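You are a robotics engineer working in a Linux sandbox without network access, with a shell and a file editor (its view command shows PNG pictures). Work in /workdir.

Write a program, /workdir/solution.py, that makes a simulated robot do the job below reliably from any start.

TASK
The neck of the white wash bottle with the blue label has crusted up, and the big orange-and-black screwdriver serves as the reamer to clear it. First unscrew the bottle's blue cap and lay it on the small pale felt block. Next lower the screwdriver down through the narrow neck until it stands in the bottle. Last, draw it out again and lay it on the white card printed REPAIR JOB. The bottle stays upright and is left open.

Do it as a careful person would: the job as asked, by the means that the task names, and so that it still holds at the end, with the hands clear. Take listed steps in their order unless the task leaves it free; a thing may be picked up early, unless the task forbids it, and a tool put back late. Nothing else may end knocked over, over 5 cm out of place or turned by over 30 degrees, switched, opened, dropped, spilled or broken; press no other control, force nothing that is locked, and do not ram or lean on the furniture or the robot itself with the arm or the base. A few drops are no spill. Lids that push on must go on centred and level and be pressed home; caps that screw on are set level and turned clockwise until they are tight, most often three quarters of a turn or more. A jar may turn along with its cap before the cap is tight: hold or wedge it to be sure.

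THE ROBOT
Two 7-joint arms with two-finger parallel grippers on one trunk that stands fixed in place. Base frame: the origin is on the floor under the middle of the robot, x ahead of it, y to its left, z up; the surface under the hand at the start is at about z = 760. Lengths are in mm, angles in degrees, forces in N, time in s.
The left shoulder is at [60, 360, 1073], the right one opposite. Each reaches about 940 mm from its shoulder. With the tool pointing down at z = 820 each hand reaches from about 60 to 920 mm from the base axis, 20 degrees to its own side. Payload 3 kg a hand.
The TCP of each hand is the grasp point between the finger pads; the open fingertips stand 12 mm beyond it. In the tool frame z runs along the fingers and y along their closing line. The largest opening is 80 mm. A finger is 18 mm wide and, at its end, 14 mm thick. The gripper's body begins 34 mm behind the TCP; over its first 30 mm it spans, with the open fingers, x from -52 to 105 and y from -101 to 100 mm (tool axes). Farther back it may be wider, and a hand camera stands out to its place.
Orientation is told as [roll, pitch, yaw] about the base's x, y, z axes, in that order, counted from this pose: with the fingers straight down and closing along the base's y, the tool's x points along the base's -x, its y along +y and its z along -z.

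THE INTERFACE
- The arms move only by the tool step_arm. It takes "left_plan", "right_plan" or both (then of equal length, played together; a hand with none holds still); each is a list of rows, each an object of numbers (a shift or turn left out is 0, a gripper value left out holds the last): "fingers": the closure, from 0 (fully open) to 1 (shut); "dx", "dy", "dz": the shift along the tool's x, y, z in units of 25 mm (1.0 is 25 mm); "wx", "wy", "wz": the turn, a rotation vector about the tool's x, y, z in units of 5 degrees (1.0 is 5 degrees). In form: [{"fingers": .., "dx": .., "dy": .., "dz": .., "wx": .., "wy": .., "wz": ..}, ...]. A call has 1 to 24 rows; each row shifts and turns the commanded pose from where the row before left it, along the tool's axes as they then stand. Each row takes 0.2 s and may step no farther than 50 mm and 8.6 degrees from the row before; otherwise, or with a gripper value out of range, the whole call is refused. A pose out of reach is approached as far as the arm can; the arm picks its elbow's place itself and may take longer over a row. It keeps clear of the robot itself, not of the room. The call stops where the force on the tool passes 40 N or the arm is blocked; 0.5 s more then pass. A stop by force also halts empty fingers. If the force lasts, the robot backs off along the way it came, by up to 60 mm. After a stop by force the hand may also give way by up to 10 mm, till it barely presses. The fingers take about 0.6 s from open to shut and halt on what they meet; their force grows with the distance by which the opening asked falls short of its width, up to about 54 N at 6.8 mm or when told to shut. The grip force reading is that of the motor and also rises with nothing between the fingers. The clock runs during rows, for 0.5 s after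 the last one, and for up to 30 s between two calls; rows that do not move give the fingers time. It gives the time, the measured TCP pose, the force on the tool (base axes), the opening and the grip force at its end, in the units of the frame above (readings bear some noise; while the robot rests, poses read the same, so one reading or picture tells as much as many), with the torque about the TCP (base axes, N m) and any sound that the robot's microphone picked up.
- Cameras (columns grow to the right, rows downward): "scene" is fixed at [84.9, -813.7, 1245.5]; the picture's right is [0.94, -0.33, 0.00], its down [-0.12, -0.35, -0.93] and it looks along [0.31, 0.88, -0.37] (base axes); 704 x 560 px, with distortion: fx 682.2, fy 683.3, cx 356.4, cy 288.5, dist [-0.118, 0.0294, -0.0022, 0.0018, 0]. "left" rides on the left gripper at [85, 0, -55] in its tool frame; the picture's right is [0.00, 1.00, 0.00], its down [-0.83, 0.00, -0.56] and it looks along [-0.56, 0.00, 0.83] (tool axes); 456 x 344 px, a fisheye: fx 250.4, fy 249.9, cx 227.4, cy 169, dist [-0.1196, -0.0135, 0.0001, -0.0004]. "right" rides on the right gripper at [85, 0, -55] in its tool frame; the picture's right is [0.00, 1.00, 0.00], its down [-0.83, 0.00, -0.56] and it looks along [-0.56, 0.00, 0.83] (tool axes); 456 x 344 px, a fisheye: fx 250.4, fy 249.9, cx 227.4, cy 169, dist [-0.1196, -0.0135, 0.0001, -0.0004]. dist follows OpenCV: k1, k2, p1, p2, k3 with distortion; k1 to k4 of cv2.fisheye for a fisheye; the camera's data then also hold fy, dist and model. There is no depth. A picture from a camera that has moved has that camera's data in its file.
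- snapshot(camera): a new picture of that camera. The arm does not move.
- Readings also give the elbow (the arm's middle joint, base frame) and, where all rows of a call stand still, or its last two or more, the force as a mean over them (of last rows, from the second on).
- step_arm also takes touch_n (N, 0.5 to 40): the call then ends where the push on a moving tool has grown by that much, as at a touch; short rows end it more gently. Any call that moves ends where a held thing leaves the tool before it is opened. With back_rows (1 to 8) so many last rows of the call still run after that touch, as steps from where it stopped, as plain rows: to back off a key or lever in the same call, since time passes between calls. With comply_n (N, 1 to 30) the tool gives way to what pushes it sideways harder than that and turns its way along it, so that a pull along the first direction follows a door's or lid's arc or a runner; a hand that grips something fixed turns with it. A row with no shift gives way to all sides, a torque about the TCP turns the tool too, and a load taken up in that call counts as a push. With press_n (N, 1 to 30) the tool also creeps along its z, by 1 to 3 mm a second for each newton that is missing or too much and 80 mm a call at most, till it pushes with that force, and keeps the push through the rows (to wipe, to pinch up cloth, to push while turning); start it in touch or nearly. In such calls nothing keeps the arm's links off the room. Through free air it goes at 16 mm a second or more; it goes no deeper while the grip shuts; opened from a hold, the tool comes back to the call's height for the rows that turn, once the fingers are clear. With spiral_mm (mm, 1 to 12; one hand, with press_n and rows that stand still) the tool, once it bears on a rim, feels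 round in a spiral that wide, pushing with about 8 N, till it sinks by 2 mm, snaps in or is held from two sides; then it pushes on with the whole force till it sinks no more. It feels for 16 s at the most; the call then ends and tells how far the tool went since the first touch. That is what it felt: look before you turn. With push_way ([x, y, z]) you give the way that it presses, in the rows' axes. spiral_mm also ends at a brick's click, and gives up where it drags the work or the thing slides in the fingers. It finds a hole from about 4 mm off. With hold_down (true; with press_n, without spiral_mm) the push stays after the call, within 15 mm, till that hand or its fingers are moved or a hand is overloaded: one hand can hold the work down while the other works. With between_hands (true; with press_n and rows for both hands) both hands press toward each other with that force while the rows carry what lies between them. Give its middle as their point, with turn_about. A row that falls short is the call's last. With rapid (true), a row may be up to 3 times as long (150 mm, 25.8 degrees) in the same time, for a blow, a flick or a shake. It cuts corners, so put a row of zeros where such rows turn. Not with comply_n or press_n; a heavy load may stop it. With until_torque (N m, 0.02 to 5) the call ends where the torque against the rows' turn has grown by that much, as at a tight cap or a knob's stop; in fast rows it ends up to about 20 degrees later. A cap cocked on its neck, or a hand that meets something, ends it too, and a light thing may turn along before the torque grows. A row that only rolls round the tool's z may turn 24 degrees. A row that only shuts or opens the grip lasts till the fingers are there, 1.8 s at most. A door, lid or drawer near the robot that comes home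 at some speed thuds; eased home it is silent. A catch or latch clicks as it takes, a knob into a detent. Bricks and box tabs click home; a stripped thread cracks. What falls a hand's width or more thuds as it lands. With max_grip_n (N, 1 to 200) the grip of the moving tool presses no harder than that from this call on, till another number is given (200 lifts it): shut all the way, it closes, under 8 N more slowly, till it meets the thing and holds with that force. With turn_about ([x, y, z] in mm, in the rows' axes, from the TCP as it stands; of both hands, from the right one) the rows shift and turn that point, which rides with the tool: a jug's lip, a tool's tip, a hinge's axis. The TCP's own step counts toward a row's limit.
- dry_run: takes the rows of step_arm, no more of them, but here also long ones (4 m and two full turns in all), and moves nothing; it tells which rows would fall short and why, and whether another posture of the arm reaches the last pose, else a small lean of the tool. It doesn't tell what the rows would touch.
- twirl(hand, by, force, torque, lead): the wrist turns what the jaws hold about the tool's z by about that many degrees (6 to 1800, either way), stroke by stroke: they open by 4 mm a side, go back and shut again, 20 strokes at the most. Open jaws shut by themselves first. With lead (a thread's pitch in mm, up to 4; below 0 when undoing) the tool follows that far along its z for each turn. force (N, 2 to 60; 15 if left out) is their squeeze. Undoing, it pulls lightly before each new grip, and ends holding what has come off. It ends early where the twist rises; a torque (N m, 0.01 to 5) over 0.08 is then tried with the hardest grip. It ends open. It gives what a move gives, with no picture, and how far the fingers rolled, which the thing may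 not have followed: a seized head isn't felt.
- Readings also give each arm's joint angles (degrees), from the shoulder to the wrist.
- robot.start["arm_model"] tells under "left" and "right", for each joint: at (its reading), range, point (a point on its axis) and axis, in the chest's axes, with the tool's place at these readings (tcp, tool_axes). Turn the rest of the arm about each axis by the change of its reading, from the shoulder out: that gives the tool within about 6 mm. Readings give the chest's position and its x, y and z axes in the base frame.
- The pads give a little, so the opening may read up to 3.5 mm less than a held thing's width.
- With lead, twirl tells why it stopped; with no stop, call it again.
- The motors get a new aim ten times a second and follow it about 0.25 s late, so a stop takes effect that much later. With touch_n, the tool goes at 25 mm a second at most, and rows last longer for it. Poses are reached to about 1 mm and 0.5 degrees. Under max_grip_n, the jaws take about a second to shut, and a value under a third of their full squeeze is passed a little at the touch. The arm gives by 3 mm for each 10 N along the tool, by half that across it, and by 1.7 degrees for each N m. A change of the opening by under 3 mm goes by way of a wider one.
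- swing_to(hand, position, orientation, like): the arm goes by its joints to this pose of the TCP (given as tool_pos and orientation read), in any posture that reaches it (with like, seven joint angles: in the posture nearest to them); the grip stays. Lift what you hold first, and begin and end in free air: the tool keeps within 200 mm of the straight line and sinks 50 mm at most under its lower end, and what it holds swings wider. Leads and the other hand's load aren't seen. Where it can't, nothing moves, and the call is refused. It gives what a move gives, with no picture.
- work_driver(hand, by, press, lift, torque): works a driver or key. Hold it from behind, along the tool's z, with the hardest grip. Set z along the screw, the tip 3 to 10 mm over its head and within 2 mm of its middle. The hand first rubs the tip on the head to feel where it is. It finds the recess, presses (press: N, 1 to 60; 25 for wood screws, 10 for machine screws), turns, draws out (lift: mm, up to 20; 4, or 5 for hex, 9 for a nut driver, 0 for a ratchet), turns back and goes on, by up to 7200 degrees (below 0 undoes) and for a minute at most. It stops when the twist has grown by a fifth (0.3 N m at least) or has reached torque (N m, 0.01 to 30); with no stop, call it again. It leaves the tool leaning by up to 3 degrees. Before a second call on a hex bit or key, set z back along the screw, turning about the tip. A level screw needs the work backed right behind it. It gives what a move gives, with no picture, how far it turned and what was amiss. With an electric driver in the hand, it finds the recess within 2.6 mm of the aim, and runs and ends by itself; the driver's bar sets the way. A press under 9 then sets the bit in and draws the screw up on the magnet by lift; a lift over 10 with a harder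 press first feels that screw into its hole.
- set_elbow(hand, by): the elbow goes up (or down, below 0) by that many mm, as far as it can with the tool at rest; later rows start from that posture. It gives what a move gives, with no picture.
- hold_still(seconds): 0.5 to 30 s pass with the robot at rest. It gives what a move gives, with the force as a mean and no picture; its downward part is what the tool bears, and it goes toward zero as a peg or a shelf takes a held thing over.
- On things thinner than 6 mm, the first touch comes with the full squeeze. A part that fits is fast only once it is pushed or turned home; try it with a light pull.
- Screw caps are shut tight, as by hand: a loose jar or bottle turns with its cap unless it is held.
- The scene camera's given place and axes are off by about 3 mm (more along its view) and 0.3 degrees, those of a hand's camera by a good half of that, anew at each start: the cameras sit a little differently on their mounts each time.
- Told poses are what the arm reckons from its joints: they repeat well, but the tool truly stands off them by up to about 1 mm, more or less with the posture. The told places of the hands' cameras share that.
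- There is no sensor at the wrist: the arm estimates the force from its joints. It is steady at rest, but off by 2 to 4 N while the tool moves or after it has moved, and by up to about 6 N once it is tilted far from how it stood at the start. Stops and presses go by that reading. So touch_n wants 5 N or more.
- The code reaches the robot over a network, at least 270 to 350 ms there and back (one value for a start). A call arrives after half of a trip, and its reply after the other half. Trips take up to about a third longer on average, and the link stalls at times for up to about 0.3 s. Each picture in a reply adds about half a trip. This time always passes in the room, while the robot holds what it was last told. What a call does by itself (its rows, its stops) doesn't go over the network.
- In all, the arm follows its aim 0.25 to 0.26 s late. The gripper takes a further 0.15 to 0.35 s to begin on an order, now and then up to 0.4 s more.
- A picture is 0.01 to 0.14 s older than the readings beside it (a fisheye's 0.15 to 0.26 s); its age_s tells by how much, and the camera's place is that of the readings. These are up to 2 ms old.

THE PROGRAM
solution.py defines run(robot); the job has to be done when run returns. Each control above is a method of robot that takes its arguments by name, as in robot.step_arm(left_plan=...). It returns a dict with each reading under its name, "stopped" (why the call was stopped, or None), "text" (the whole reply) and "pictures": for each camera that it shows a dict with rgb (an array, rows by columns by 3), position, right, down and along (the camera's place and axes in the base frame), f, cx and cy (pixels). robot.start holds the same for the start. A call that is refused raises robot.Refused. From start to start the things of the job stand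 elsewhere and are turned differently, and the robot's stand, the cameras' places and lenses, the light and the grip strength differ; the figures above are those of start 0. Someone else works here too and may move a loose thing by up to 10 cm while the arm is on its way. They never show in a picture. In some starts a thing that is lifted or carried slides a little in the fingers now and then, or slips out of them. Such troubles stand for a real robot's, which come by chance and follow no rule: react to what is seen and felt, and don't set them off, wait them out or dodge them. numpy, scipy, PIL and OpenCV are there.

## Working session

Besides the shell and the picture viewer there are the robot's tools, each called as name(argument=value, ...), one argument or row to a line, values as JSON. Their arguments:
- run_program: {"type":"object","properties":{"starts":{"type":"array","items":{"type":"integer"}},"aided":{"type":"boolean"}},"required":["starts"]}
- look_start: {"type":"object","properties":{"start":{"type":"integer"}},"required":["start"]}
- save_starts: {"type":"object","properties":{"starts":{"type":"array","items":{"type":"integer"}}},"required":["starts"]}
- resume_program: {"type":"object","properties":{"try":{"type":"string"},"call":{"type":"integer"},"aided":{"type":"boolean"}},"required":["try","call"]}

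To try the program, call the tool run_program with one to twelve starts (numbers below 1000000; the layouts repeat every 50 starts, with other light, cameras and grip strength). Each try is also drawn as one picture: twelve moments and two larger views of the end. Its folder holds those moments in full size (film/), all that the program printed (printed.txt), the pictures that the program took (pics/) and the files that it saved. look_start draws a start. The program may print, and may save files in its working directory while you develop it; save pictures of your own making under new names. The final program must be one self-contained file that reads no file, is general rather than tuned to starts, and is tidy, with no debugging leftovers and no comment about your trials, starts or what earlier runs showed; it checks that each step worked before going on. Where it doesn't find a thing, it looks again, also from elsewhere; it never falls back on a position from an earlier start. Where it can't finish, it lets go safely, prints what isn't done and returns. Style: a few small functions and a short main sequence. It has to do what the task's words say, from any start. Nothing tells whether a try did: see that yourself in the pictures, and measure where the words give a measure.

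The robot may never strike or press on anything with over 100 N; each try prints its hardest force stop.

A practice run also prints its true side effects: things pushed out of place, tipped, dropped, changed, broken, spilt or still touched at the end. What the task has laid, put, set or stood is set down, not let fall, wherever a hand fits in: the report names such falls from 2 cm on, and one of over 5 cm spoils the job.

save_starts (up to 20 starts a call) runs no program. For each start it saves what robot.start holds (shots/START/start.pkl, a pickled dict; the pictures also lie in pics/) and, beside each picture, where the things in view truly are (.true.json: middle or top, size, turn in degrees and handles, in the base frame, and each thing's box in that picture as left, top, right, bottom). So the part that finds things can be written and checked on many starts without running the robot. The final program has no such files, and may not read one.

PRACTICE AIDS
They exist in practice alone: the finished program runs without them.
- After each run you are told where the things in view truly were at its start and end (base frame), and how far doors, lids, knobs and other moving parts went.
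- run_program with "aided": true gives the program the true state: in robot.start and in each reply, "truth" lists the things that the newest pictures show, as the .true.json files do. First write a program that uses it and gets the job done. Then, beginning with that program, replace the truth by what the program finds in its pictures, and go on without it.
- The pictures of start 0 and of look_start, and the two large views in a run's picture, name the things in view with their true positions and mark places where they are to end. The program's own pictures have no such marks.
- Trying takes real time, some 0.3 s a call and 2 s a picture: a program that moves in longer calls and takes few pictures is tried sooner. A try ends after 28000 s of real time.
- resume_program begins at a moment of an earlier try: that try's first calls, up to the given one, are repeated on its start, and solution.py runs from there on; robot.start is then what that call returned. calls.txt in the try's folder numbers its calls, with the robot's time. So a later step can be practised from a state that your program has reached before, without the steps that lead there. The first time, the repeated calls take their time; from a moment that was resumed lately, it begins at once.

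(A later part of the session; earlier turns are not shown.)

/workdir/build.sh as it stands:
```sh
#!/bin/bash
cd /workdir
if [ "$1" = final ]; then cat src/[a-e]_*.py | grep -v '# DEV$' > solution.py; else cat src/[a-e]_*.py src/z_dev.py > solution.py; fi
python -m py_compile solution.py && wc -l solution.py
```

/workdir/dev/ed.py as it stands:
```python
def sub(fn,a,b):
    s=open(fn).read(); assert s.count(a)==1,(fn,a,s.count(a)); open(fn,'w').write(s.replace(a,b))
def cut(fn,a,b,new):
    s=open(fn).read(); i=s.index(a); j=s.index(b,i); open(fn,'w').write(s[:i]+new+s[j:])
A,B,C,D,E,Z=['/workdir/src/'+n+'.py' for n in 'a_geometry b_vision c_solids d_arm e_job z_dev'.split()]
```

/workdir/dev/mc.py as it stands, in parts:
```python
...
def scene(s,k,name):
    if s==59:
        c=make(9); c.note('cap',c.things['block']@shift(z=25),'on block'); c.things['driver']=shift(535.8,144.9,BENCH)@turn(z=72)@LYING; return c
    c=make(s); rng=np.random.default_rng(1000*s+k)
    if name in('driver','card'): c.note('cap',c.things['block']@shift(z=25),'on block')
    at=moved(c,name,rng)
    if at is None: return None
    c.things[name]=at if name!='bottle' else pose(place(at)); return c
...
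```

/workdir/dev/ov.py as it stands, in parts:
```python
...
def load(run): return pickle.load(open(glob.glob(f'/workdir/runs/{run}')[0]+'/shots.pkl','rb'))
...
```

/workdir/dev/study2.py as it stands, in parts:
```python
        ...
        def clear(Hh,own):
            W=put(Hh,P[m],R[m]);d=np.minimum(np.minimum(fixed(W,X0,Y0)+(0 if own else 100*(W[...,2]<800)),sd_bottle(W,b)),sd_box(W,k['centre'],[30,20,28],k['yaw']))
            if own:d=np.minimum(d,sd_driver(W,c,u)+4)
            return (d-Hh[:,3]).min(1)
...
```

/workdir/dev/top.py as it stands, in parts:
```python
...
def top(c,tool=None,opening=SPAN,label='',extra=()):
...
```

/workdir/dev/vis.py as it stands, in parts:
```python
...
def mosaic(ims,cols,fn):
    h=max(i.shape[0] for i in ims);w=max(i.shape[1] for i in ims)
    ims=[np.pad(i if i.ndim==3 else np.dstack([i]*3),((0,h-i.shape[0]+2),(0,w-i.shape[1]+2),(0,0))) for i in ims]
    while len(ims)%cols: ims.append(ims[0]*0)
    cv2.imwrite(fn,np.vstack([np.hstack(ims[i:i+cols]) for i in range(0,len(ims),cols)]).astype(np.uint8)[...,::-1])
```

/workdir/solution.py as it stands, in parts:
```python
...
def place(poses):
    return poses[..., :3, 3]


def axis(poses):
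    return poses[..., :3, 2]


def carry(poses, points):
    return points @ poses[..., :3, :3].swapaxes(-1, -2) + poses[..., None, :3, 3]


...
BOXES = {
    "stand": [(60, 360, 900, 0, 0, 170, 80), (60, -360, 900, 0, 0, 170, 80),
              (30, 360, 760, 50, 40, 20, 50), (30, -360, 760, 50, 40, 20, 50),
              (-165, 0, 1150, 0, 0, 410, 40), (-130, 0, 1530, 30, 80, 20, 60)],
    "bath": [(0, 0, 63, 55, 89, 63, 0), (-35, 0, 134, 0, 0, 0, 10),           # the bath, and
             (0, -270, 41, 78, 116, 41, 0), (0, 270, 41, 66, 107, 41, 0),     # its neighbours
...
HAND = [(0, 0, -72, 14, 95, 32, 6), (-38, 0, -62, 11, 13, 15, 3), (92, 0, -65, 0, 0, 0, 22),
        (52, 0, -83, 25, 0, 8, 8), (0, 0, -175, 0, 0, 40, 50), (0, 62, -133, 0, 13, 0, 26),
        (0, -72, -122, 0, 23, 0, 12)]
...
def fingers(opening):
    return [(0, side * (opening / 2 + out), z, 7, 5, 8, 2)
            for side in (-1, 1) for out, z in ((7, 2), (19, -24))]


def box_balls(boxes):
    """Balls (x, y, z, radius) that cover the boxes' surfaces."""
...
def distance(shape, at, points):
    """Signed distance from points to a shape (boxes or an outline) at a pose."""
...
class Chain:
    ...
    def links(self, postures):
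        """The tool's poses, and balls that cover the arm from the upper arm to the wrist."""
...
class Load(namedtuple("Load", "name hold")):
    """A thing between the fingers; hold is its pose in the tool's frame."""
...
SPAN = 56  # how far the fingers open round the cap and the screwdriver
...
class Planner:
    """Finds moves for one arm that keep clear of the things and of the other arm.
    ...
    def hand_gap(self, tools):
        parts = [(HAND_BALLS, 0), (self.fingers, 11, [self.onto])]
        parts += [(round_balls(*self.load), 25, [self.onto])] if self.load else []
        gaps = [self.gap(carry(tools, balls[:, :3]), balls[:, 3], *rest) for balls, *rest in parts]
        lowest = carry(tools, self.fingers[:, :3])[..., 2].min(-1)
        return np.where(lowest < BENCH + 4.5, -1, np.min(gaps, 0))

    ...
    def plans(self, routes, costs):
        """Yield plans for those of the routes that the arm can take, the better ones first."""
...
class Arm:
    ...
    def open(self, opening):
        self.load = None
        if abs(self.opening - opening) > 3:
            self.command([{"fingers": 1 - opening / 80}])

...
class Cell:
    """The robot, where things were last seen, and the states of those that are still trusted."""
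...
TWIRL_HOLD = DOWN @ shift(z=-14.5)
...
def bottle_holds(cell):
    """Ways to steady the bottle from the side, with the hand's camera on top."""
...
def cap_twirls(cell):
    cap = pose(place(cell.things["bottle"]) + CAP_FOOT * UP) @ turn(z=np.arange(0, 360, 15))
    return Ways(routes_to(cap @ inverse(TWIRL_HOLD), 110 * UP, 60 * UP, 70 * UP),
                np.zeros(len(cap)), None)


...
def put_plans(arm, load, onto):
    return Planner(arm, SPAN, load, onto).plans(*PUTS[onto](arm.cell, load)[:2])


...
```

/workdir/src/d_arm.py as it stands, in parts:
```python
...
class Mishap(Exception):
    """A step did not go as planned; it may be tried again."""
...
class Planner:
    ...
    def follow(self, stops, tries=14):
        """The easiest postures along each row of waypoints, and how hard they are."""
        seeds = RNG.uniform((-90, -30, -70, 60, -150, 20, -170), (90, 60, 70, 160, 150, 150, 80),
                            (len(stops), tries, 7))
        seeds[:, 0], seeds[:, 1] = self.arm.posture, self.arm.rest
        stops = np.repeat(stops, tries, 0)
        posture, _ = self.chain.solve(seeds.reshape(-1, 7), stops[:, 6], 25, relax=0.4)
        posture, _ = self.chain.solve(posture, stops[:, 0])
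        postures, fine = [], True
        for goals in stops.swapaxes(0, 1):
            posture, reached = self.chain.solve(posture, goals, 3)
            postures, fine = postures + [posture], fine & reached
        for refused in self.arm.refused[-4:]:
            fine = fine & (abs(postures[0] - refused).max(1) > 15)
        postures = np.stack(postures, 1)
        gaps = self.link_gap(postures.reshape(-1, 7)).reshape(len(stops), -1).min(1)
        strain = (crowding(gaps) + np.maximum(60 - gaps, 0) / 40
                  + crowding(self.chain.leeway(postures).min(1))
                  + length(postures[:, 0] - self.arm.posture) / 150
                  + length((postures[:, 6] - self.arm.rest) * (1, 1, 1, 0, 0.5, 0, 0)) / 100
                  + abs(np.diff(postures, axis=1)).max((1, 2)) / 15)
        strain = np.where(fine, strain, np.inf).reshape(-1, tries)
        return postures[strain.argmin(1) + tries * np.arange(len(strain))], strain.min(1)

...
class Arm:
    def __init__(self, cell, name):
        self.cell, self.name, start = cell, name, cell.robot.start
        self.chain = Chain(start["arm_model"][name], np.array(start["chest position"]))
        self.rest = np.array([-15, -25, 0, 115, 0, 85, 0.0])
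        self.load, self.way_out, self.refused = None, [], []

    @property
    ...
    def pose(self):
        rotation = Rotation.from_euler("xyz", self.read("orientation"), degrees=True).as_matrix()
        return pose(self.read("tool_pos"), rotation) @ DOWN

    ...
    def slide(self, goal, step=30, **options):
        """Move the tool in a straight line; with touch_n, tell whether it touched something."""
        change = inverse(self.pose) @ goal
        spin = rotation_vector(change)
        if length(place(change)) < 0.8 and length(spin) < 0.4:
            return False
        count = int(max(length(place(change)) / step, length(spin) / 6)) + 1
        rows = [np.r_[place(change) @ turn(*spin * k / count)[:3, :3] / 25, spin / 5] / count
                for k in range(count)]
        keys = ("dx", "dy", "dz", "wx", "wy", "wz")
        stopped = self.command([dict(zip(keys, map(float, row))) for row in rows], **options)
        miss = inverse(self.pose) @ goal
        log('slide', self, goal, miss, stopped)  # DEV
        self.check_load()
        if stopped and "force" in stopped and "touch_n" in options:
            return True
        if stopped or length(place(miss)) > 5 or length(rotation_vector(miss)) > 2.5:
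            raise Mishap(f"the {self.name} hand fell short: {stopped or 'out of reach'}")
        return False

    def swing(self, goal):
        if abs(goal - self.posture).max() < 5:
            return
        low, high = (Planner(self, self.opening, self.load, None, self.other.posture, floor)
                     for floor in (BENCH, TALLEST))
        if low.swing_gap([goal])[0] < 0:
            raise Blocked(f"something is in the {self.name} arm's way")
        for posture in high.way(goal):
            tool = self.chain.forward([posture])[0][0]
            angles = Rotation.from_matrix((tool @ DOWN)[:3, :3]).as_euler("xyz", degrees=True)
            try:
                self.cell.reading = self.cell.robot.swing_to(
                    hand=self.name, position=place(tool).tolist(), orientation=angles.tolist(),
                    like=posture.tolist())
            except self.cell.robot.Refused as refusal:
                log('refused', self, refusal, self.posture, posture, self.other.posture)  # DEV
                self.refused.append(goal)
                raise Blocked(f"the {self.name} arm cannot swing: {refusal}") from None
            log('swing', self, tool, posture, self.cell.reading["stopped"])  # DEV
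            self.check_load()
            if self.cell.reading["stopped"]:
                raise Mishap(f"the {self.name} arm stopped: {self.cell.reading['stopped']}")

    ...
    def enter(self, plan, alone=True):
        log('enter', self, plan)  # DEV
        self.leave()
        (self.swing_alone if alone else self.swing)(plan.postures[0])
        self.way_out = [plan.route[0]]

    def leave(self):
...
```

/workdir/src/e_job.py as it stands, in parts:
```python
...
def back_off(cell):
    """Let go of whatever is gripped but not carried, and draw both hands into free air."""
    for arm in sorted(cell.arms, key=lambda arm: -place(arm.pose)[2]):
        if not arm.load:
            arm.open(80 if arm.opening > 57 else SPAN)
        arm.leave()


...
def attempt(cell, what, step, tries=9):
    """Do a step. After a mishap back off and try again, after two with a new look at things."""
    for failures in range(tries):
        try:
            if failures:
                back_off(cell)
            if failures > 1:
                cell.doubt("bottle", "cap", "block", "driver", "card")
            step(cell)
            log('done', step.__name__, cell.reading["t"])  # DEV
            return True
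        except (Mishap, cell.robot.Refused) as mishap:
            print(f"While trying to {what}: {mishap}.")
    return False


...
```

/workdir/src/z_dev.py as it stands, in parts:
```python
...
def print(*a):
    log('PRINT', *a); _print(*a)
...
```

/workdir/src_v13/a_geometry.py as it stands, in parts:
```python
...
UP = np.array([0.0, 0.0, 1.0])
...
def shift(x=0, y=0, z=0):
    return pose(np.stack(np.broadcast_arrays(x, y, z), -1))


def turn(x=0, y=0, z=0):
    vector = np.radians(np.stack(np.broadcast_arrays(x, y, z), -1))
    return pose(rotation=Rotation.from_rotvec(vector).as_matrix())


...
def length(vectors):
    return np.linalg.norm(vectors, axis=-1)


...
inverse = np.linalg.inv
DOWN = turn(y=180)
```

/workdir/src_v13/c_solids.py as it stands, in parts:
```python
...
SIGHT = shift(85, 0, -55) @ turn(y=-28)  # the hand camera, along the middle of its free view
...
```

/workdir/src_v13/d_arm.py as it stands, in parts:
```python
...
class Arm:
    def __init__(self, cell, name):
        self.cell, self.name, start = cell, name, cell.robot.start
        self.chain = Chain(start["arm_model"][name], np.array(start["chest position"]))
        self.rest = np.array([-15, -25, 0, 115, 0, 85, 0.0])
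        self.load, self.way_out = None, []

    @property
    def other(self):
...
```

View /workdir/runs/023_start118/film.png

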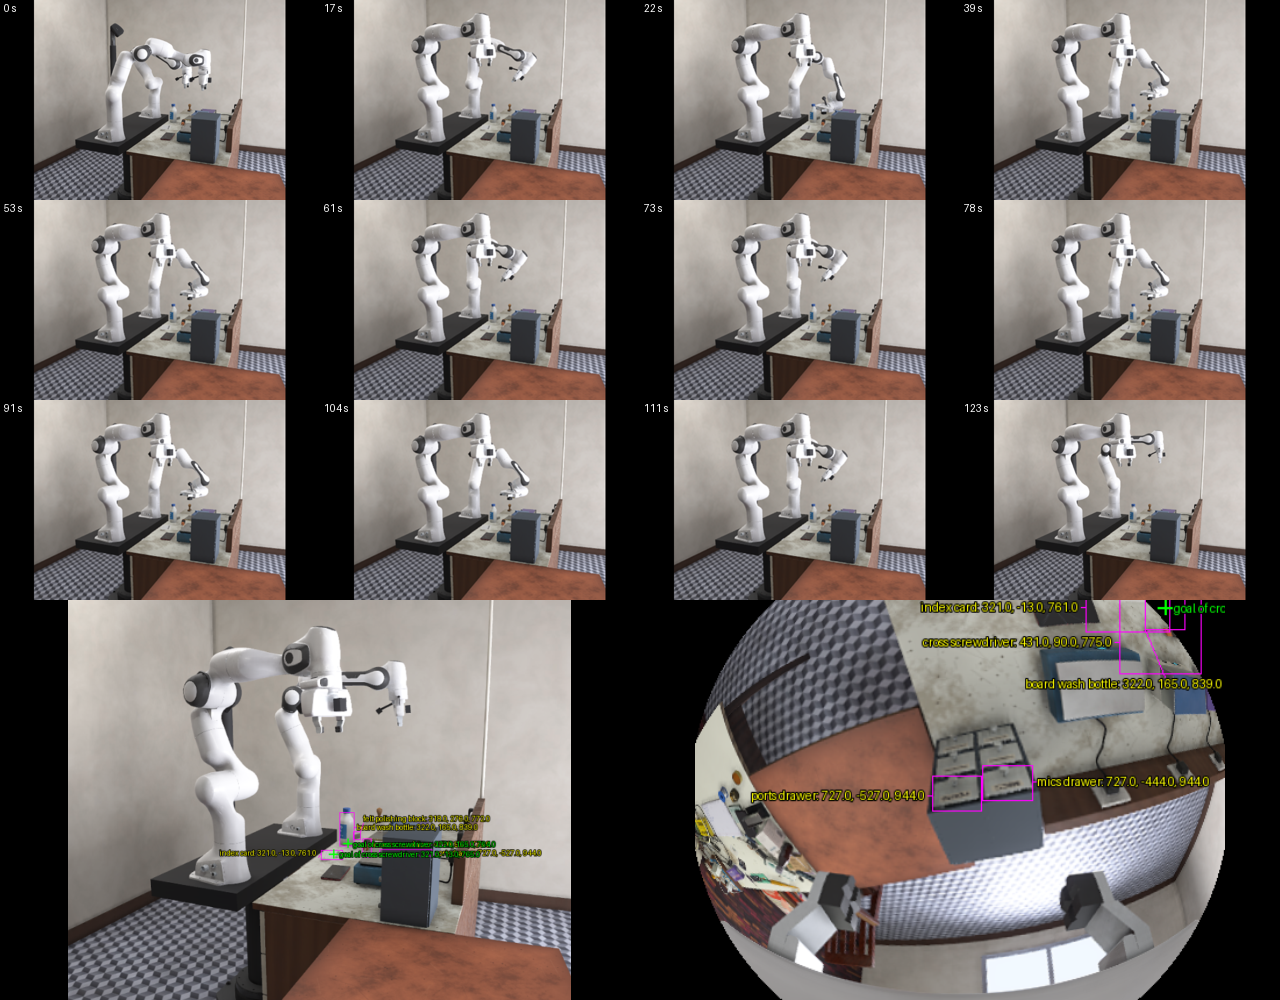

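```bash
cd /workdir; ls runs/023_start118/film; sed -n 1,14p runs/023_start118/log.txt | cut -c1-160; grep -h "enter" runs/0*_start68/log.txt | head -4 | cut -c1-160; sed -n 1,12p runs/023_start118/calls.txt; python - <<'E'
import cv2,glob
f=sorted(glob.glob('/workdir/runs/023_start118/film/*'))[2]
im=cv2.imread(f); print(im.shape); h,w=im.shape[:2]
cv2.imwrite('/workdir/dev/o2.png',cv2.resize(im[int(h*.25):int(h*.8),int(w*.3):int(w*.85)],None,fx=2.6,fy=2.6,interpolation=cv2.INTER_CUBIC))
E
```

```text
00_0s.png
01_17s.png
02_22s.png
03_39s.png
04_53s.png
05_61s.png
06_73s.png
07_78s.png
08_91s.png
09_104s.png
10_111s.png
11_123s.png
  0.6 enter L cost 8.10 [567.3 200.0 1155.0 | -0 -167 -0] gap 388.94 links 73.18 [8 3 8 101 3 89 16]
  0.6 swing R [476 -472 1278] [-14 -25 -1 115 -0 85 0] off 0.70 
  0.6 swing L [567 200 1155] [8 3 9 100 3 89 16] off 0.55 
  0.7 look 0 L t 5.60
  0.8 recognise bath 1.31 shut [580.9 69.6 760.0 | 0 0 0] 1
  0.8    err [0.9, -0.4, 0.0]
  1.4 enter L cost 6.91 [459.6 329.6 994.5 | -0 -142 -0] gap 135.62 links 73.18 [-2 4 5 124 2 90 3]
  1.4 swing L [460 330 994] [1 4 3 124 2 90 2] off 2.61 
  1.4 look 1 L t 8.70
  1.6 recognise bottle 1.01 shut [321.7 165.3 760.0 | 0 0 0] 1
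  1.6    err [-0.3, 0.3, 0.0]
  2.1 recognise block 1.45 lying [319.2 276.7 760.0 | 0 0 69] 1
  2.1    err [1.2, 0.7, -0.0]
  3.4 recognise driver 1.05 lying [431.2 92.4 773.0 | 80 -65 76] 1
  0.5 enter L cost 7.91 [567.3 200.0 1155.0 | -0 -167 -0] gap 388.94 links 73.28 [7 3 10 101 3 89 16]
  1.1 enter L cost 6.91 [459.7 329.3 994.5 | -0 -142 -0] gap 135.62 links 73.27 [-2 4 5 124 2 90 3]
  5.8 enter R cost 4.85 [314.7 166.0 822.2 | -124 -11 -120] gap 9.48 links 50.56 [62 44 21 121 -115 94 -21]
  6.0 enter L cost 3.46 [320.6 167.0 919.5 | -0 -180 -0] gap 10.58 links 20.56 [-26 -58 73 163 64 64 -8]
1 2.9 s swing_to
2 5.6 s swing_to
3 5.9 s snapshot
4 8.7 s swing_to
5 9.1 s snapshot
6 16.6 s swing_to
7 18.7 s swing_to
8 19.0 s snapshot
9 22.4 s step_arm
10 24.3 s step_arm
11 27.0 s snapshot
12 30.4 s step_arm
(400, 640, 3)
```

View /workdir/dev/o2.png

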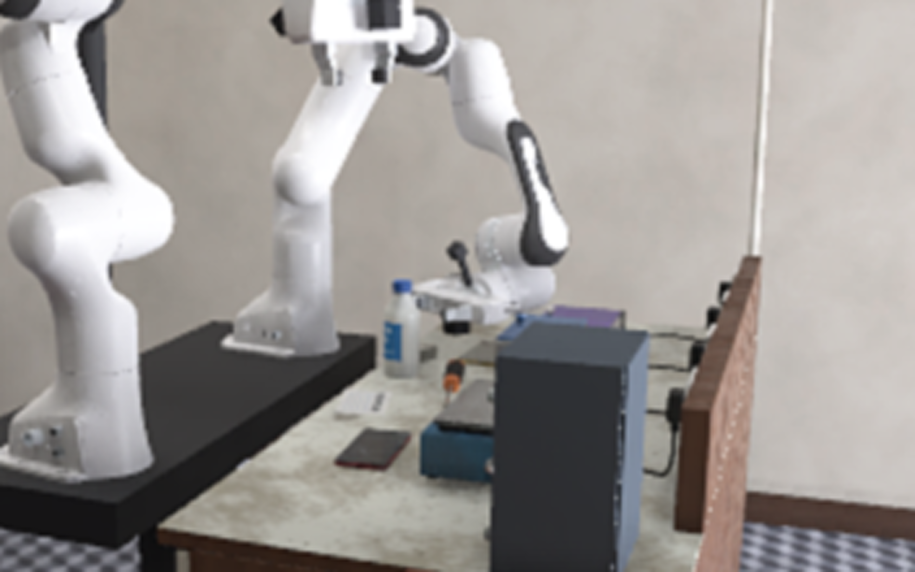

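```bash
cd /workdir; cat > dev/rep.py <<'E'
import sys,pickle,glob,numpy as np
sys.path.insert(0,'/workdir')
import solution as S
from solution import *
S.log=lambda *a:None
class Rb: pass
def cell_at(run,i):
    sh=pickle.load(open(glob.glob(f'/workdir/runs/{run}*')[0]+'/shots.pkl','rb'))[i]
    rb=Rb(); rb.start=pickle.load(open(sorted(glob.glob('/workdir/shots/*/start.pkl'))[0],'rb'))
    c=S.Cell(rb); c.things=dict(sh['things']); c.states=dict(sh['states']); c.reading=dict(sh['now'])
    for a in c.arms: a.load=sh['loads'][a.name] and S.Load(*sh['loads'][a.name])
    return c
E
cat > dev/t118.py <<'E'
from rep import *
c=cell_at('023_start118',2); L,R=c.arms
q=np.array([[-23,29,14,140,48,91,13.]]); tools,links=L.chain.links(q)
print(place(tools))
for b in HAND+fingers(80):
    bb=box_balls([b]); p=carry(tools[0],bb[:,:3])
    d=[(distance([x],c.things['bath'],p)-bb[:,3]).min() for x in BOXES['bath']]
    print(b,np.argmin(d),round(min(d)))
print(carry(tools[0],np.array([[0,0,-265.],[0,0,-210]])))
for b in links[0]:
    d=[(distance([x],c.things['bath'],b[None,:3])-b[3]).min() for x in BOXES['bath']]
    print(np.round(b),np.argmin(d),round(min(d)))
for rep in range(3):
  holds, twirls = bottle_holds(c), cap_twirls(c)
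  for twirler in c.arms:
    put = next(put_plans(twirler, Load("cap", TWIRL_HOLD), "block"), None)
    in_the_way = np.maximum(-holds.routes[:, 2, 1, 2] * np.sign(twirler.chain.points[1, 1]), 0)
    for k,hold in enumerate(islice(Planner(twirler.other, 80).plans(holds.routes, holds.costs + 4 * in_the_way),20)):
        g=Planner(twirler, 40, beside=hold.postures[2]).hand_gap(twirls.routes[:, 2]).min()
        twirl=g>3 and next(Planner(twirler, SPAN, beside=hold.postures[::2]).plans(*twirls[:2]), None)
        print(twirler.name,k,round(hold.cost,1),np.round(axis(hold.route[2]),2),np.round(hold.postures[2]),round(g),twirl and round(twirl.cost,1),put and round(put.cost,1))
        if twirl: break
E
cd dev; python t118.py
```

```text
[[350.67609426 230.60932801 861.86878229]]
(0, 0, -72, 14, 95, 32, 6) 3 25
(-38, 0, -62, 11, 13, 15, 3) 6 43
(92, 0, -65, 0, 0, 0, 22) 3 153
(52, 0, -83, 25, 0, 8, 8) 6 114
(0, 0, -175, 0, 0, 40, 50) 3 11
(0, 62, -133, 0, 13, 0, 26) 6 71
(0, -72, -122, 0, 23, 0, 12) 3 20
(0, -47.0, 2, 7, 5, 8, 2) 6 101
(0, -59.0, -24, 7, 5, 8, 2) 3 92
(0, 47.0, 2, 7, 5, 8, 2) 6 109
(0, 59.0, -24, 7, 5, 8, 2) 6 107
[[485.18575953 458.78909749 870.01057683]
 [457.26865919 411.43103212 868.32077042]]
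[ 159.  402. 1266.   65.] 9 418
[ 283.  380. 1316.   62.] 9 453
[ 264.  478. 1305.   62.] 9 408
[446. 413. 911.  54.] 3 43
[ 371.  439. 1246.   60.] 9 365
[ 386.  434. 1177.   58.] 3 301
[ 356.  456. 1097.   42.] 9 243
[ 350.  464. 1023.   40.] 9 181
[374. 454. 937.  55.] 8 114
[437. 417. 954.  56.] 3 80
left 0 4.9 [ 0.98  0.17 -0.03] [  65.   43.   18.  121. -114.   93.  -20.] 5 3.2 10.7
right 0 6.4 [ 0.94  0.34 -0.03] [ 60.  31.  14. 155. -87.  95.   5.] 5 None 2.8
right 1 6.7 [ 0.87  0.5  -0.03] [ 50.  34.  22. 149. -81. 100.   3.] 5 None 2.8
right 2 7.1 [ 0.77  0.64 -0.03] [ 29.  43.  40. 143. -79. 114.   4.] -21 False 2.8
right 3 7.3 [ 0.94  0.34 -0.03] [ 89.  28. -11. 156. -81.  82.   3.] 2 False 2.8
right 4 7.6 [ 0.87  0.5  -0.03] [ 75.  29.  -0. 151. -75.  88.  -0.] 2 False 2.8
right 5 7.6 [-0.5  -0.86 -0.1 ] [-20.  31.  21. 145.  55.  79.  11.] -5 False 2.8
right 6 7.7 [-0.5  -0.86 -0.1 ] [-20.  32.  21. 144.  55.  78.  10.] -1 False 2.8
right 7 7.8 [-0.5  -0.87 -0.03] [-17.  33.  17. 143.  56.  83.   9.] 2 False 2.8
right 8 8.7 [-0.5  -0.87 -0.03] [-18.  35.  17. 142.  55.  82.   9.] 5 1.5 2.8
left 0 4.8 [-0.17  0.98 -0.03] [ 50.  38.  -1. 130. 128.  81.  11.] 5 2.5 12.0
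right 0 6.4 [ 0.94  0.34 -0.03] [ 55.  32.  18. 155. -88.  97.   5.] 5 None 2.8
right 1 6.7 [ 0.87  0.5  -0.03] [ 45.  35.  26. 149. -82. 102.   3.] 5 None 2.8
right 2 7.1 [ 0.94  0.34 -0.03] [ 51.  30.  22. 155. -89.  99.   4.] 2 False 2.8
right 3 7.1 [ 0.77  0.64 -0.03] [ 27.  44.  42. 143. -80. 115.   4.] -31 False 2.8
right 4 7.5 [ 0.87  0.5  -0.03] [ 65.  30.   9. 150. -77.  92.   1.] 2 False 2.8
right 5 7.6 [-0.5  -0.86 -0.1 ] [-20.  31.  21. 145.  55.  79.  11.] -5 False 2.8
right 6 7.7 [-0.5  -0.86 -0.1 ] [-20.  32.  21. 144.  55.  78.  10.] -1 False 2.8
right 7 7.8 [-0.5  -0.87 -0.03] [-19.  33.  18. 143.  55.  83.  10.] 2 False 2.8
right 8 8.7 [-0.5  -0.87 -0.03] [-21.  35.  20. 142.  54.  81.  10.] 5 1.5 2.8
left 0 4.8 [-0.17  0.98 -0.03] [ 44.  38.   4. 129. 126.  78.   9.] 5 2.5 9.4
right 0 6.7 [ 0.87  0.5  -0.03] [ 55.  33.  18. 149. -80.  97.   2.] 5 None 2.8
right 1 6.8 [ 0.94  0.34 -0.03] [ 99.  32. -20. 155. -79.  77.   3.] 5 2.7 2.8
```

```bash
cd /workdir/dev; cat > t118b.py <<'E'
from rep import *
c=cell_at('023_start118',2); L,R=c.arms
c.things['bath']=shift(580,70,760)
for q in ([-23,29,14,140,48,91,13.],[-22,31,13,138,49,90,13.]):
  tools,links=L.chain.links(np.array([q]))
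  print(place(tools))
  for b in [(0,0,-175,0,0,40,50),(0,0,-188,0,0,53,50),(0,0,-245,24,24,0,22),(0,0,-250,14,14,8,32),(0,0,-240,10,10,10,40)]:
    bb=box_balls([b]); p=carry(tools[0],bb[:,:3])
    d=[(distance([x],c.things['bath'],p)-bb[:,3]).min() for x in BOXES['bath']]
    print(b,np.argmin(d),round(min(d),1))
E
python t118b.py; cd ..; cat src/a_geometry.py src/b_vision.py src/c_solids.py src/d_arm.py src/e_job.py | grep -v '# DEV$' > solution.py; cat >> solution.py <<'E'

def run(robot):
    cell = Cell(robot)
    L, R = cell.arms
    print(robot.start["text"][:900])
    for tool in ([430, 130, 1080], ):
        t = pose(tool) @ turn(z=-100) @ turn(y=-25) @ DOWN
        a = Rotation.from_matrix((t @ DOWN)[:3, :3]).as_euler("xyz", degrees=True)
    target = np.array([490, 440, 850.])
    for eye in ([640, 150, 1020], [430, 120, 1060]):
        z = (target - eye) / length(target - eye); y = np.cross(z, UP); y /= length(y)
        t = pose(eye, np.c_[np.cross(y, z), y, z]) @ inverse(SIGHT)
        a = Rotation.from_matrix((t @ DOWN)[:3, :3]).as_euler("xyz", degrees=True)
        try:
            cell.reading = robot.swing_to(hand="right", position=place(t).tolist(), orientation=a.tolist())
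            robot.snapshot(camera="right")
        except robot.Refused as e: print(e)
    robot.snapshot(camera="scene")
E
```

```text
[[350.67609426 230.60932801 861.86878229]]
(0, 0, -175, 0, 0, 40, 50) 3 10.3
(0, 0, -188, 0, 0, 53, 50) 3 -0.8
(0, 0, -245, 24, 24, 0, 22) 3 -3.8
(0, 0, -250, 14, 14, 8, 32) 3 -7.6
(0, 0, -240, 10, 10, 10, 40) 3 -7.2
[[363.39856878 231.25224423 850.77311762]]
(0, 0, -175, 0, 0, 40, 50) 3 -0.8
(0, 0, -188, 0, 0, 53, 50) 3 -11.7
(0, 0, -245, 24, 24, 0, 22) 3 -12.4
(0, 0, -250, 14, 14, 8, 32) 3 -18.0
(0, 0, -240, 10, 10, 10, 40) 3 -18.0
```

resume_program(
  try="023_start118",
  call=9,
)

```text
start 118: the program ran to its end; ended at 31 s after 5 calls; force stops 0; side effects: none; picture: runs/024_start118/film.png
truly, at the start (base frame, mm): board wash bottle middle [322.0, 165.0, 839.0], turned -65.0 degrees; felt polishing block middle [318.0, 276.0, 772.0], turned -112.0 degrees; cross screwdriver middle [431.0, 90.0, 775.0], turned -78.0 degrees; wash bottle top [322.0, 165.0, 764.0], turned -65.0 degrees; index card middle [321.0, -13.0, 761.0], turned -76.0 degrees; ultrasonic bath lid middle [579.0, 70.0, 883.0], turned to -0.0 degrees (shut 0.0, open 105.0); blue bottle cap middle [322.0, 165.0, 913.0], turned -65.0 degrees; clear glass guard middle [425.0, 350.0, 769.0], turned 87.0 degrees; gold phone middle [425.0, 350.0, 764.0], turned 87.0 degrees; curing box lid middle [580.0, 340.0, 836.0], turned to -0.0 degrees (shut 0.0, open 105.0); steel ultrasonic bath middle [580.0, 70.0, 820.0], turned 90.0 degrees; curing box key middle [516.0, 310.0, 785.0], slid to -0.0 (shut 0.0, open 2.0); steel ultrasonic bath plug middle [823.0, 70.0, 860.0], turned -90.0 degrees; ultrasonic bath key middle [526.0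, 40.0, 787.0], slid to -0.0 (shut 0.0, open 2.0); white UV curing box middle [580.0, 340.0, 794.0], turned 90.0 degrees; toothbrush middle [440.0, 550.0, 768.0], turned 90.0 degrees
truly, at the end (base frame, mm): board wash bottle middle [322.0, 165.0, 839.0], turned -65.0 degrees; felt polishing block middle [318.0, 276.0, 772.0], turned -112.0 degrees; cross screwdriver middle [431.0, 90.0, 775.0], turned -78.0 degrees; wash bottle top [322.0, 165.0, 764.0], turned -65.0 degrees; index card middle [321.0, -13.0, 761.0], turned -76.0 degrees; blue bottle cap middle [322.0, 165.0, 913.0], turned -65.0 degrees; clear glass guard middle [425.0, 350.0, 769.0], turned 87.0 degrees; gold phone middle [425.0, 350.0, 764.0], turned 87.0 degrees; ultrasonic bath lid middle [579.0, 70.0, 883.0], turned to -0.0 degrees (shut 0.0, open 105.0); curing box key middle [516.0, 310.0, 785.0], slid to -0.0 (shut 0.0, open 2.0); ultrasonic bath key middle [526.0, 40.0, 787.0], slid to -0.0 (shut 0.0, open 2.0); steel ultrasonic bath middle [580.0, 70.0, 820.0], turned 90.0 degrees; curing box lid middle [580.0, 340.0, 836.0], turned to -0.0 degrees (shut 0.0, open 105.0); white UV curing box middle [580.0, 340.0, 794.0], turned 90.0 degrees; toothbrush middle [440.0, 550.0, 768.0], turned 90.0 degrees; steel ultrasonic bath cord middle [739.0, 79.0, 774.0]
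truly, parts that move: ultrasonic bath lid turns from 0 (shut) to 105 (open) degrees: -0 at the start, -0 to -0 on the way, -0 at the end; curing box lid turns from 0 (shut) to 105 (open) degrees: -0 at the start, -0 to -0 on the way, -0 at the end; curing box key slides from 0 (shut) to 2 (open) mm: -0 at the start, -0 to -0 on the way, -0 at the end; ultrasonic bath key slides from 0 (shut) to 2 (open) mm: -0 at the start, -0 to -0 on the way, -0 at the end; battery charger key slides from 0 (shut) to 2 (open) mm: -0 at the start, -0 to -0 on the way, -0 at the end; mics drawer slides from 0 (shut) to 95 (open) mm: 0 at the start, 0 to 0 on the way, 0 at the end; ports drawer slides from 0 (shut) to 95 (open) mm: 0 at the start, 0 to 0 on the way, 0 at the end
t: 22.4
left_tool_pos: [350.4, 232.0, 861.3]
left_orientation: [-0.6, 87.8, 59.3]
left_wrist_force: [-2.7, -2.3, 1.6]
left_torque: [0.17, -0.48, -0.07]
left_gripper_width: 80.0
left_finger_force: 0.1
left_joint angles: [-23.2, 28.7, 14.0, 140.4, 48.1, 90.6, 13.1]
left_elbow: [272.0, 429.0, 1311.8]
right_tool_pos: [476.1, -471.7, 1278.5]
right_orientation: [0.0, -4.9, -15.0]
right_wrist_force: [-0.2, -0.5, 1.2]
right_torque: [0.14, 0.08, -0.01]
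right_gripper_width: 80.0
right_finger_force: 0.1
right_joint angles: [-14.3, -24.9, -0.6, 114.8, -0.2, 85.2, 0.2]
right_elbow: [3.0, -346.9, 1394.0]
left joints allow a turn about the tool's z of: [290.0, -110.0]
the left wrist leant on something, up to 31 N
chest position: [0.0, 0.0, 1073.0]
chest axes: [[1.0, 0.0, 0.0], [0.0, 1.0, 0.0], [0.0, 0.0, 1.0]]
stops so far: 1
stopped in row 7 (left hand): the arm was blocked (hand on something outside)
```

```bash
cd /workdir; python - <<'E'
import sys; sys.path.insert(0,'dev')
from ed import *
sub(C,"(0, 0, -175, 0, 0, 40, 50)","(0, 0, -190, 0, 0, 55, 50)")
sub(D,"""        for refused in self.arm.refused[-4:]:
            fine = fine & (abs(postures[0] - refused).max(1) > 15)
""","""        for entry in self.arm.dead_ends:
            fine = fine & (abs(postures[0] - entry).max(1) > 15)
""")
sub(D,"""        self.load, self.way_out, self.refused = None, [], []
""","""        self.load, self.way_out = None, []
        self.entry, self.dead_ends = self.rest, []  # where the last plan began, and failed ones
""")
sub(D,"self.refused.append(goal)","self.dead_ends.append(goal)")
sub(D,"""            raise Mishap(f"the {self.name} hand fell short""","""            self.dead_ends.append(self.entry)
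            raise Mishap(f"the {self.name} hand fell short""")
sub(D,"""        self.way_out = [plan.route[0]]
""","""        self.entry, self.way_out = plan.postures[0], [plan.route[0]]
""")
sub(E,"""            if failures:
                back_off(cell)
""","""            for arm in cell.arms if failures % 4 == 0 else ():
                arm.dead_ends.clear()
            if failures:
                back_off(cell)
""")
E
./build.sh; grep -n -A32 "^def .*rake" src_v13/e_job.py | head -90; cat dev/mc4.py; sed -n 1,60p dev/top.py
```

```text
1300 solution.py
from top import *
import vis
def loose(cell,opening,alongs,pitches,rolls,asides,skews,depths=(1,)):
    along,pitch,roll,aside,skew,depth=combinations(alongs,pitches,rolls,asides,skews,depths)
    holds,costs=driver_holds(along,pitch,depth); d=facing(cell.things['driver'],1e6*UP)
    p=pose(place(d)+along[:,None]*axis(d)); ac=np.cross(UP,axis(d))
    ds=[pose(f*aside[:,None]*ac)@p@turn(z=skew*f)@inverse(p)@d for f in (1/2,1)]
    tools=ds[-1]@turn(z=roll+180*(pitch<0))@inverse(holds)
    pl=Planner(cell.arms[0],opening)
    low=carry(tools,pl.fingers[:,:3])[...,2].min(-1); lift=np.maximum(BENCH+3.2-low,0)
    tools=shift(z=lift)@tools; ok=lift<np.where(along<0,9,4)+depth
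    g=np.full(len(tools),-99.); i=np.where(ok)[0]
    for k in range(0,len(i),3000): g[i[k:k+3000]]=pl.hand_gap(tools[i[k:k+3000]])
    i=np.where(g>=3)[0]
    if len(i):
        b=round_balls('driver',pose()); pts=np.concatenate([carry(x[i],b[:,:3]) for x in ds],1)
        ok=(pl.gap(pts,np.tile(b[:,3],2),100,('driver',))>2)&cell.over_bench(pts); g[i[~ok]]=-50
    return g.max()
AL=(-80,-65,-50,-35,-20,15,35,55,75,88); P2=[s*p for s in (1,-1) for p in (51,71,91,111)]
def one(a):
    c=scene(*a,'driver')
    return [loose(c,56,AL,P2,(0,7,-7,14,-14),(0,8,-8,20,-20),(0,)),
            loose(c,80,AL,P2,(0,7,-7),(0,10,-10,19,-19,32,-32),(0,)),
            loose(c,80,AL,P2,(0,7,-7),(0,15,-15,26,-26),(15,-15,30,-30)),
            loose(c,80,AL,(71,91,-71,-91),(0,7,-7),(0,8,-8,15,-15),(45,-45,60,-60))]
L=[(59,0),(1,0),(1,5),(2,2),(2,6),(3,4),(3,7),(4,2),(4,4),(4,7),(5,1),(6,1),(7,1),(7,3),(9,1),(9,2),(9,3),(9,5),(9,6),(9,7),(12,4),(14,1),(16,3),(16,5),(17,0),(17,1),(17,5),(18,4),(21,3),(21,5),(22,5),(22,6),(22,7),(25,0),(26,4),(30,2),(30,3),(30,4),(31,1),(31,6),(33,5)]
if __name__=='__main__':
    with Pool(2) as p: R=np.array(p.map(one,L))
    for a,r in zip(L,R): print(a,r.round())
    print([(R[:,:k]>=3).any(1).sum() for k in (1,2,3,4)],len(L))
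from mc import *
def top(c,tool=None,opening=SPAN,label='',extra=()):
    cx,cy=place(c.things['driver'])[:2]; k=0.6; im=np.full((260,260,3),235,np.uint8)
    px=lambda p:(int(130-(p[1]-cy)*k),int(130-(p[0]-cx)*k))
    e=c.things['bath'][0,3]-DEPTH; cv2.line(im,px((e,-2000)),px((e,2000)),(0,0,0),1)
    for n,at in c.things.items():
        if n in BOXES:
            for b in BOXES[n]:
                h=np.array(b[3:5])+b[6]; q=carry(at,np.array([(b[0]+sx*h[0],b[1]+sy*h[1],0) for sx,sy in((1,1),(1,-1),(-1,-1),(-1,1))]))
                g=int(max(0,220-1.3*(b[2]+b[5]+b[6]))) ; cv2.fillPoly(im,[np.array([px(p) for p in q])],(255,255,255) if n=='card' else (g,g,g))
        else:
            for b in round_balls(n,at): cv2.circle(im,px(b),int(b[3]*k+.5),dict(driver=(230,110,0),bottle=(0,120,255),cap=(0,0,200))[n],-1)
    for at in extra:
        for b in round_balls('driver',at): cv2.circle(im,px(b),int(b[3]*k+.5),(0,160,0),1)
    if tool is not None:
        for b in np.vstack([box_balls(HAND[:3]),box_balls(fingers(opening))]): cv2.circle(im,px(carry(tool,b[None,:3])[0]),1,(200,0,200),-1)
    cv2.putText(im,label,(3,15),0,.5,(255,0,0)); return im
if __name__=='__main__':
    import vis
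    L=[(1,5),(3,4),(4,2),(4,4),(7,3),(12,4),(14,1),(16,3),(17,1),(18,0),(21,3),(22,2),(22,5),(26,2),(30,1),(30,3),(31,1),(1,2),(9,3),(25,0)]
    vis.mosaic([top(scene(*a,'driver'),label=str(a)) for a in L],5,'/workdir/dev/o.png')
```

```bash
cd /workdir; grep -n -i "rake\|drag" src_v13/*.py | head; cat dev/mc.py; cat dev/plt.py | head -40
```

```text
from plt import *
from multiprocessing import Pool
def balls_of(name,at):
    if name in OUTLINES: return round_balls(name,at)
    b=box_balls(BOXES[name]); return np.c_[carry(at,b[:,:3]),b[:,3]]
def moved(c,name,rng,margin=8):
    at0=c.things[name]
    for _ in range(200):
        a=rng.uniform(0,6.28); r=rng.uniform(30,100)
        at=shift(r*np.cos(a),r*np.sin(a))@pose(place(at0))@turn(z=rng.uniform(-5,5))@pose(-place(at0))@at0
        b=balls_of(name,at); pl=Planner(c.arms[0],SPAN)
        ign=(name,'cap') if name=='block' else (name,)
        if pl.gap(b[None,:,:3],b[:,3],100,ign)[0]<margin: continue
        if name!='card' and (distance(BOXES['card'],c.things['card'],b[:,:3]*(1,1,0)+(0,0,760))-b[:,3]).min()<0: continue
        if (b[:,0]-b[:,3]).min()<c.things['bath'][0,3]-DEPTH+5: continue
        return at
def scene(s,k,name):
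    if s==59:
        c=make(9); c.note('cap',c.things['block']@shift(z=25),'on block'); c.things['driver']=shift(535.8,144.9,BENCH)@turn(z=72)@LYING; return c
    c=make(s); rng=np.random.default_rng(1000*s+k)
    if name in('driver','card'): c.note('cap',c.things['block']@shift(z=25),'on block')
    at=moved(c,name,rng)
    if at is None: return None
    c.things[name]=at if name!='bottle' else pose(place(at)); return c
def skewed(cell,skews,alongs,pitches,rolls=(0,),depths=(5,)):
    along,pitch,roll,skew,depth=combinations(alongs,pitches,rolls,skews,depths)
    holds,costs=driver_holds(along,pitch,depth); d=facing(cell.things['driver'],1e6*UP)
    p=pose(place(d)+along[:,None]*axis(d))
    ds=[p@turn(z=skew*f)@inverse(p)@d for f in (1/3,2/3,1)]
    tools=ds[-1]@turn(z=roll+180*(pitch<0))@inverse(holds)
    b=round_balls('driver',pose()); pl=Planner(cell.arms[0],SPAN)
    pts=np.concatenate([carry(x,b[:,:3]) for x in ds],1)
    ok=(pl.gap(pts,np.tile(b[:,3],3),100,('driver',))>3)&(pts[:,:,0].min(1)>cell.things['bath'][0,3]-DEPTH+10)
    return tools[ok]
PIT=[s*p for s in(1,-1) for p in range(41,122,10)]
def feas(a):
    c=scene(*a,'driver')
    if c is None: return None
    w=driver_grasps(c); g=Planner(c.arms[0],SPAN).hand_gap(w.routes[:,2]); hd=inverse(w.holds)[:,2,3]<0
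    o=[g[hd].max(),g[~hd].max()]
    if max(o)>=3: return o+[9,9,9]
    def best(t,op): return Planner(c.arms[0],op).hand_gap(t).max() if len(t) else -9
    o.append(best(skewed(c,(0,),(25,45,65,85,92),PIT,(0,7,-7)),30))
    o.append(best(skewed(c,(15,-15,30,-30),(-70,-50,-30,35,55,75,85),PIT),SPAN))
    o.append(best(skewed(c,(45,-45,60,-60),(55,75),PIT),80))
    return o
if __name__=='__main__':
    A=[(s,k) for s in range(35) for k in range(6)]
    with Pool(2) as p: R=p.map(feas,A)
    R=[(a,r) for a,r in zip(A,R) if r]; M=np.array([r for a,r in R])>=3
    print(len(R),'handle',M[:,0].mean(),'cum',[np.round(M[:,:k].any(1).mean(),3) for k in range(2,6)])
    for a,r in R:
        if max(r[:2])<3: print(a,np.round(r))
import os; os.environ['OPENBLAS_NUM_THREADS']='1'; os.environ['OMP_NUM_THREADS']='1'
import sys,pickle,time; sys.path.insert(0,'/workdir/dev'); sys.path.insert(0,'/workdir')
from study import layout
import solution as S
from solution import *
import builtins; print=builtins.print
S.log=lambda *a:None
f=S._f
class Rb: pass
def make(s):
    r=Rb(); r.start=pickle.load(open(f'/workdir/shots/{s}/start.pkl','rb')); c=Cell(r); c.reading=dict(r.start)
    for a in c.arms: c.reading[a.name+'_joint angles']=a.rest
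    T,X0,Y0=layout(s); at=lambda n:shift(*T[n]['centre'][:2],BENCH)@turn(z=T[n]['yaw'])
    def note(n,p,st): c.things[n]=p; c.states[n]=st
    c.note=note; c.forget=c.doubt
    c.note('bath',shift(X0,Y0,BENCH),'shut');c.note('bottle',pose(place(at('board wash bottle'))),'shut');c.note('block',at('felt polishing block'),'lying')
    c.note('card',at('index card'),'lying');c.note('driver',at('cross screwdriver')@LYING,'lying')
    return c
def d(p): return f"{f(p.planner.arm)} c{p.cost:.1f} g{p.planner.hand_gap(waypoints(p.route)).min():.0f}"
def dh(h): return f"(t{-(place(h)@axis(h)):.0f} p{np.degrees(np.arctan2(h[0,2],h[2,2])):.0f})"
def whole(c):
    o=''
    try:
        h,t=plan_unscrewing(c); o+=f'hold {d(h)} az{np.degrees(np.arctan2(h.route[2,1,2],h.route[2,0,2])):.0f} tw {d(t)} '
        p=next(put_plans(t.planner.arm,Load('cap',TWIRL_HOLD),'block')); o+=f'put {d(p)} lean{np.degrees(np.arccos(-p.route[2,2,2].clip(-1,1))):.0f} '
    except Mishap as e: o+=f'!!{e} '
    c.note('cap',c.things['block']@shift(z=25),'on block')
    try:
        p=plan_pick(c,"driver",'bottle'); hold=driver_grasps(c).holds[p.choice]; o+=f'| pick {d(p)}{dh(hold)} r{np.degrees(np.arcsin(p.route[2,2,1])):.0f} '
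        arm=p.planner.arm
    except Mishap as e: o+=f'!!{e} '; arm=c.arms[0]; hold=turn(y=75)@shift(z=50)
    try:
        c.forget("driver"); arm.load=Load("driver",hold); p,w=plan_reaming(arm); arm.load=None; o+=f'ins {d(p)} w {d(w)} '
        c.reading[arm.name+'_joint angles']=p.postures[3]
        c.note('driver',pose(place(c.things["bottle"]))@turn(x=0)@STANDING@turn(*RNG.uniform(-8,8,2)),'standing')
        p=plan_pick(c,"driver",'card'); hold=driver_grasps(c).holds[p.choice]; o+=f'| draw {d(p)}{dh(hold)} '
        p=next(put_plans(p.planner.arm,Load('driver',hold),'card')); o+=f'card {d(p)}'
    except Mishap as e: o+=f'!!{e} '
    return o
if __name__=='__main__':
```

```bash
cd /workdir; grep -l -i "rake" runs/*/solution.py | tr '\n' ' '; f=$(grep -l -i "def rake" runs/*/solution.py | tail -1); echo $f; grep -n -i -A22 "^def .*rake" $f | cut -c1-130
```

```text
runs/015_start59/solution.py runs/015_start63/solution.py runs/015_start64/solution.py runs/015_start65/solution.py runs/015_start67/solution.py runs/015_start69/solution.py runs/015_start71/solution.py runs/015_start72/solution.py runs/015_start73/solution.py runs/015_start74/solution.py runs/015_start75/solution.py runs/015_start77/solution.py runs/015_start77/solution.py
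862:def driver_rakes(cell):
863-    """Ways for shut fingers to sweep the screwdriver's shaft round to where a hand has more room."""
864-    lying, planner = cell.things["driver"], Planner(cell.arms[0], SPAN, onto="driver")
865-    pivot, routes, costs = pose(place(lying) - 60 * axis(lying)), [], []
866-    yaw, tilt = combinations(range(0, 360, 10), (0, 15, -15, 26, -26))
867-    hands = shift(z=abs(tilt) / 7 - 9) @ turn(z=yaw) @ turn(y=tilt) @ DOWN @ shift(z=-12)
868-
869-    def room(driver):
870-        return planner.hand_gap(lying_grasps(driver).routes[::18, 2]).max()
871-
872-    for along, side, far in product((25, 45, 65, 85), (1, -1), (30, 60)):
873-        swept = pivot @ turn(z=side * np.degrees(far / (along + 60))) @ inverse(pivot) @ lying
874-        shaft, across = carry(swept, np.arange(10, 101, 10)[:, None] * UP), side * np.cross(UP, axis(lying))
875-        free = planner.gap(shaft, 3, 100, ["driver"]) > 0 and cell.over_bench(shaft) and room(swept) > room(lying)
876-        tools = pose(place(lying) + along * level(axis(lying)) - 21 * across) @ hands
877-        routes.append(routes_to(tools, 190 * UP, 80 * UP, (far + 8) * across))
878-        costs.append(abs(tilt) / 20 + (max(20 - room(swept), 0) if free else np.inf))
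879-    return Ways(np.concatenate(routes), np.concatenate(costs), None)
880-
881-
882-def driver_stands(cell, load):
883-    drivers = pose(place(cell.things["bottle"])) @ turn(z=np.arange(0, 360, 15)) @ STANDING
884-    tools = drivers @ inverse(load.hold)
--
1007:def rake(cell):
1008-    ways = driver_rakes(cell)
1009-    plan = cheapest([next(Planner(arm, 0, onto="driver").plans(ways.routes, ways.costs), None)
1010-                     for arm in cell.arms], "get at the screwdriver")
1011-    route = reach(plan, "driver", lambda: driver_rakes(cell), 0)
1012-    arm = plan.planner.arm
1013-    arm.slide(route[3], 5, touch_n=10)
1014-    arm.way_out = [shift(z=190) @ arm.pose]
1015-
1016-
1017-def pick_up(cell, name, onto):
1018-    cell.need(name)
1019-    try:
1020-        plan = plan_pick(cell, name, onto)
1021-    except Blocked:
1022-        if cell.states[name] == "lying":
1023-            rake(cell)
1024-        raise
1025-    arm, load = plan.planner.arm, Load(name, GRASPS[name](cell).holds[plan.choice])
1026-    route = reach(plan, name, lambda: GRASPS[name](cell), SPAN)
1027-    arm.grip(load.width, SQUEEZES[name])
1028-    arm.load, arm.way_out = load, [route[3]]
1029-    arm.leave()
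```

```bash
cd /workdir/dev; cat > t126.py <<'E'
from top import *
import vis
import rep
from mc4 import L
c=rep.cell_at('023_start126',-1)
L2=[(1,0),(2,2),(6,1),(7,3),(14,1),(16,3),(17,0),(17,1),(22,5),(22,6),(30,2),(31,6),(33,5)]
vis.mosaic([top(c,label='126')]+[top(scene(*a,'driver'),label=str(a)) for a in L2],5,'/workdir/dev/o.png')
E
python t126.py
```

```text
(no output)
```

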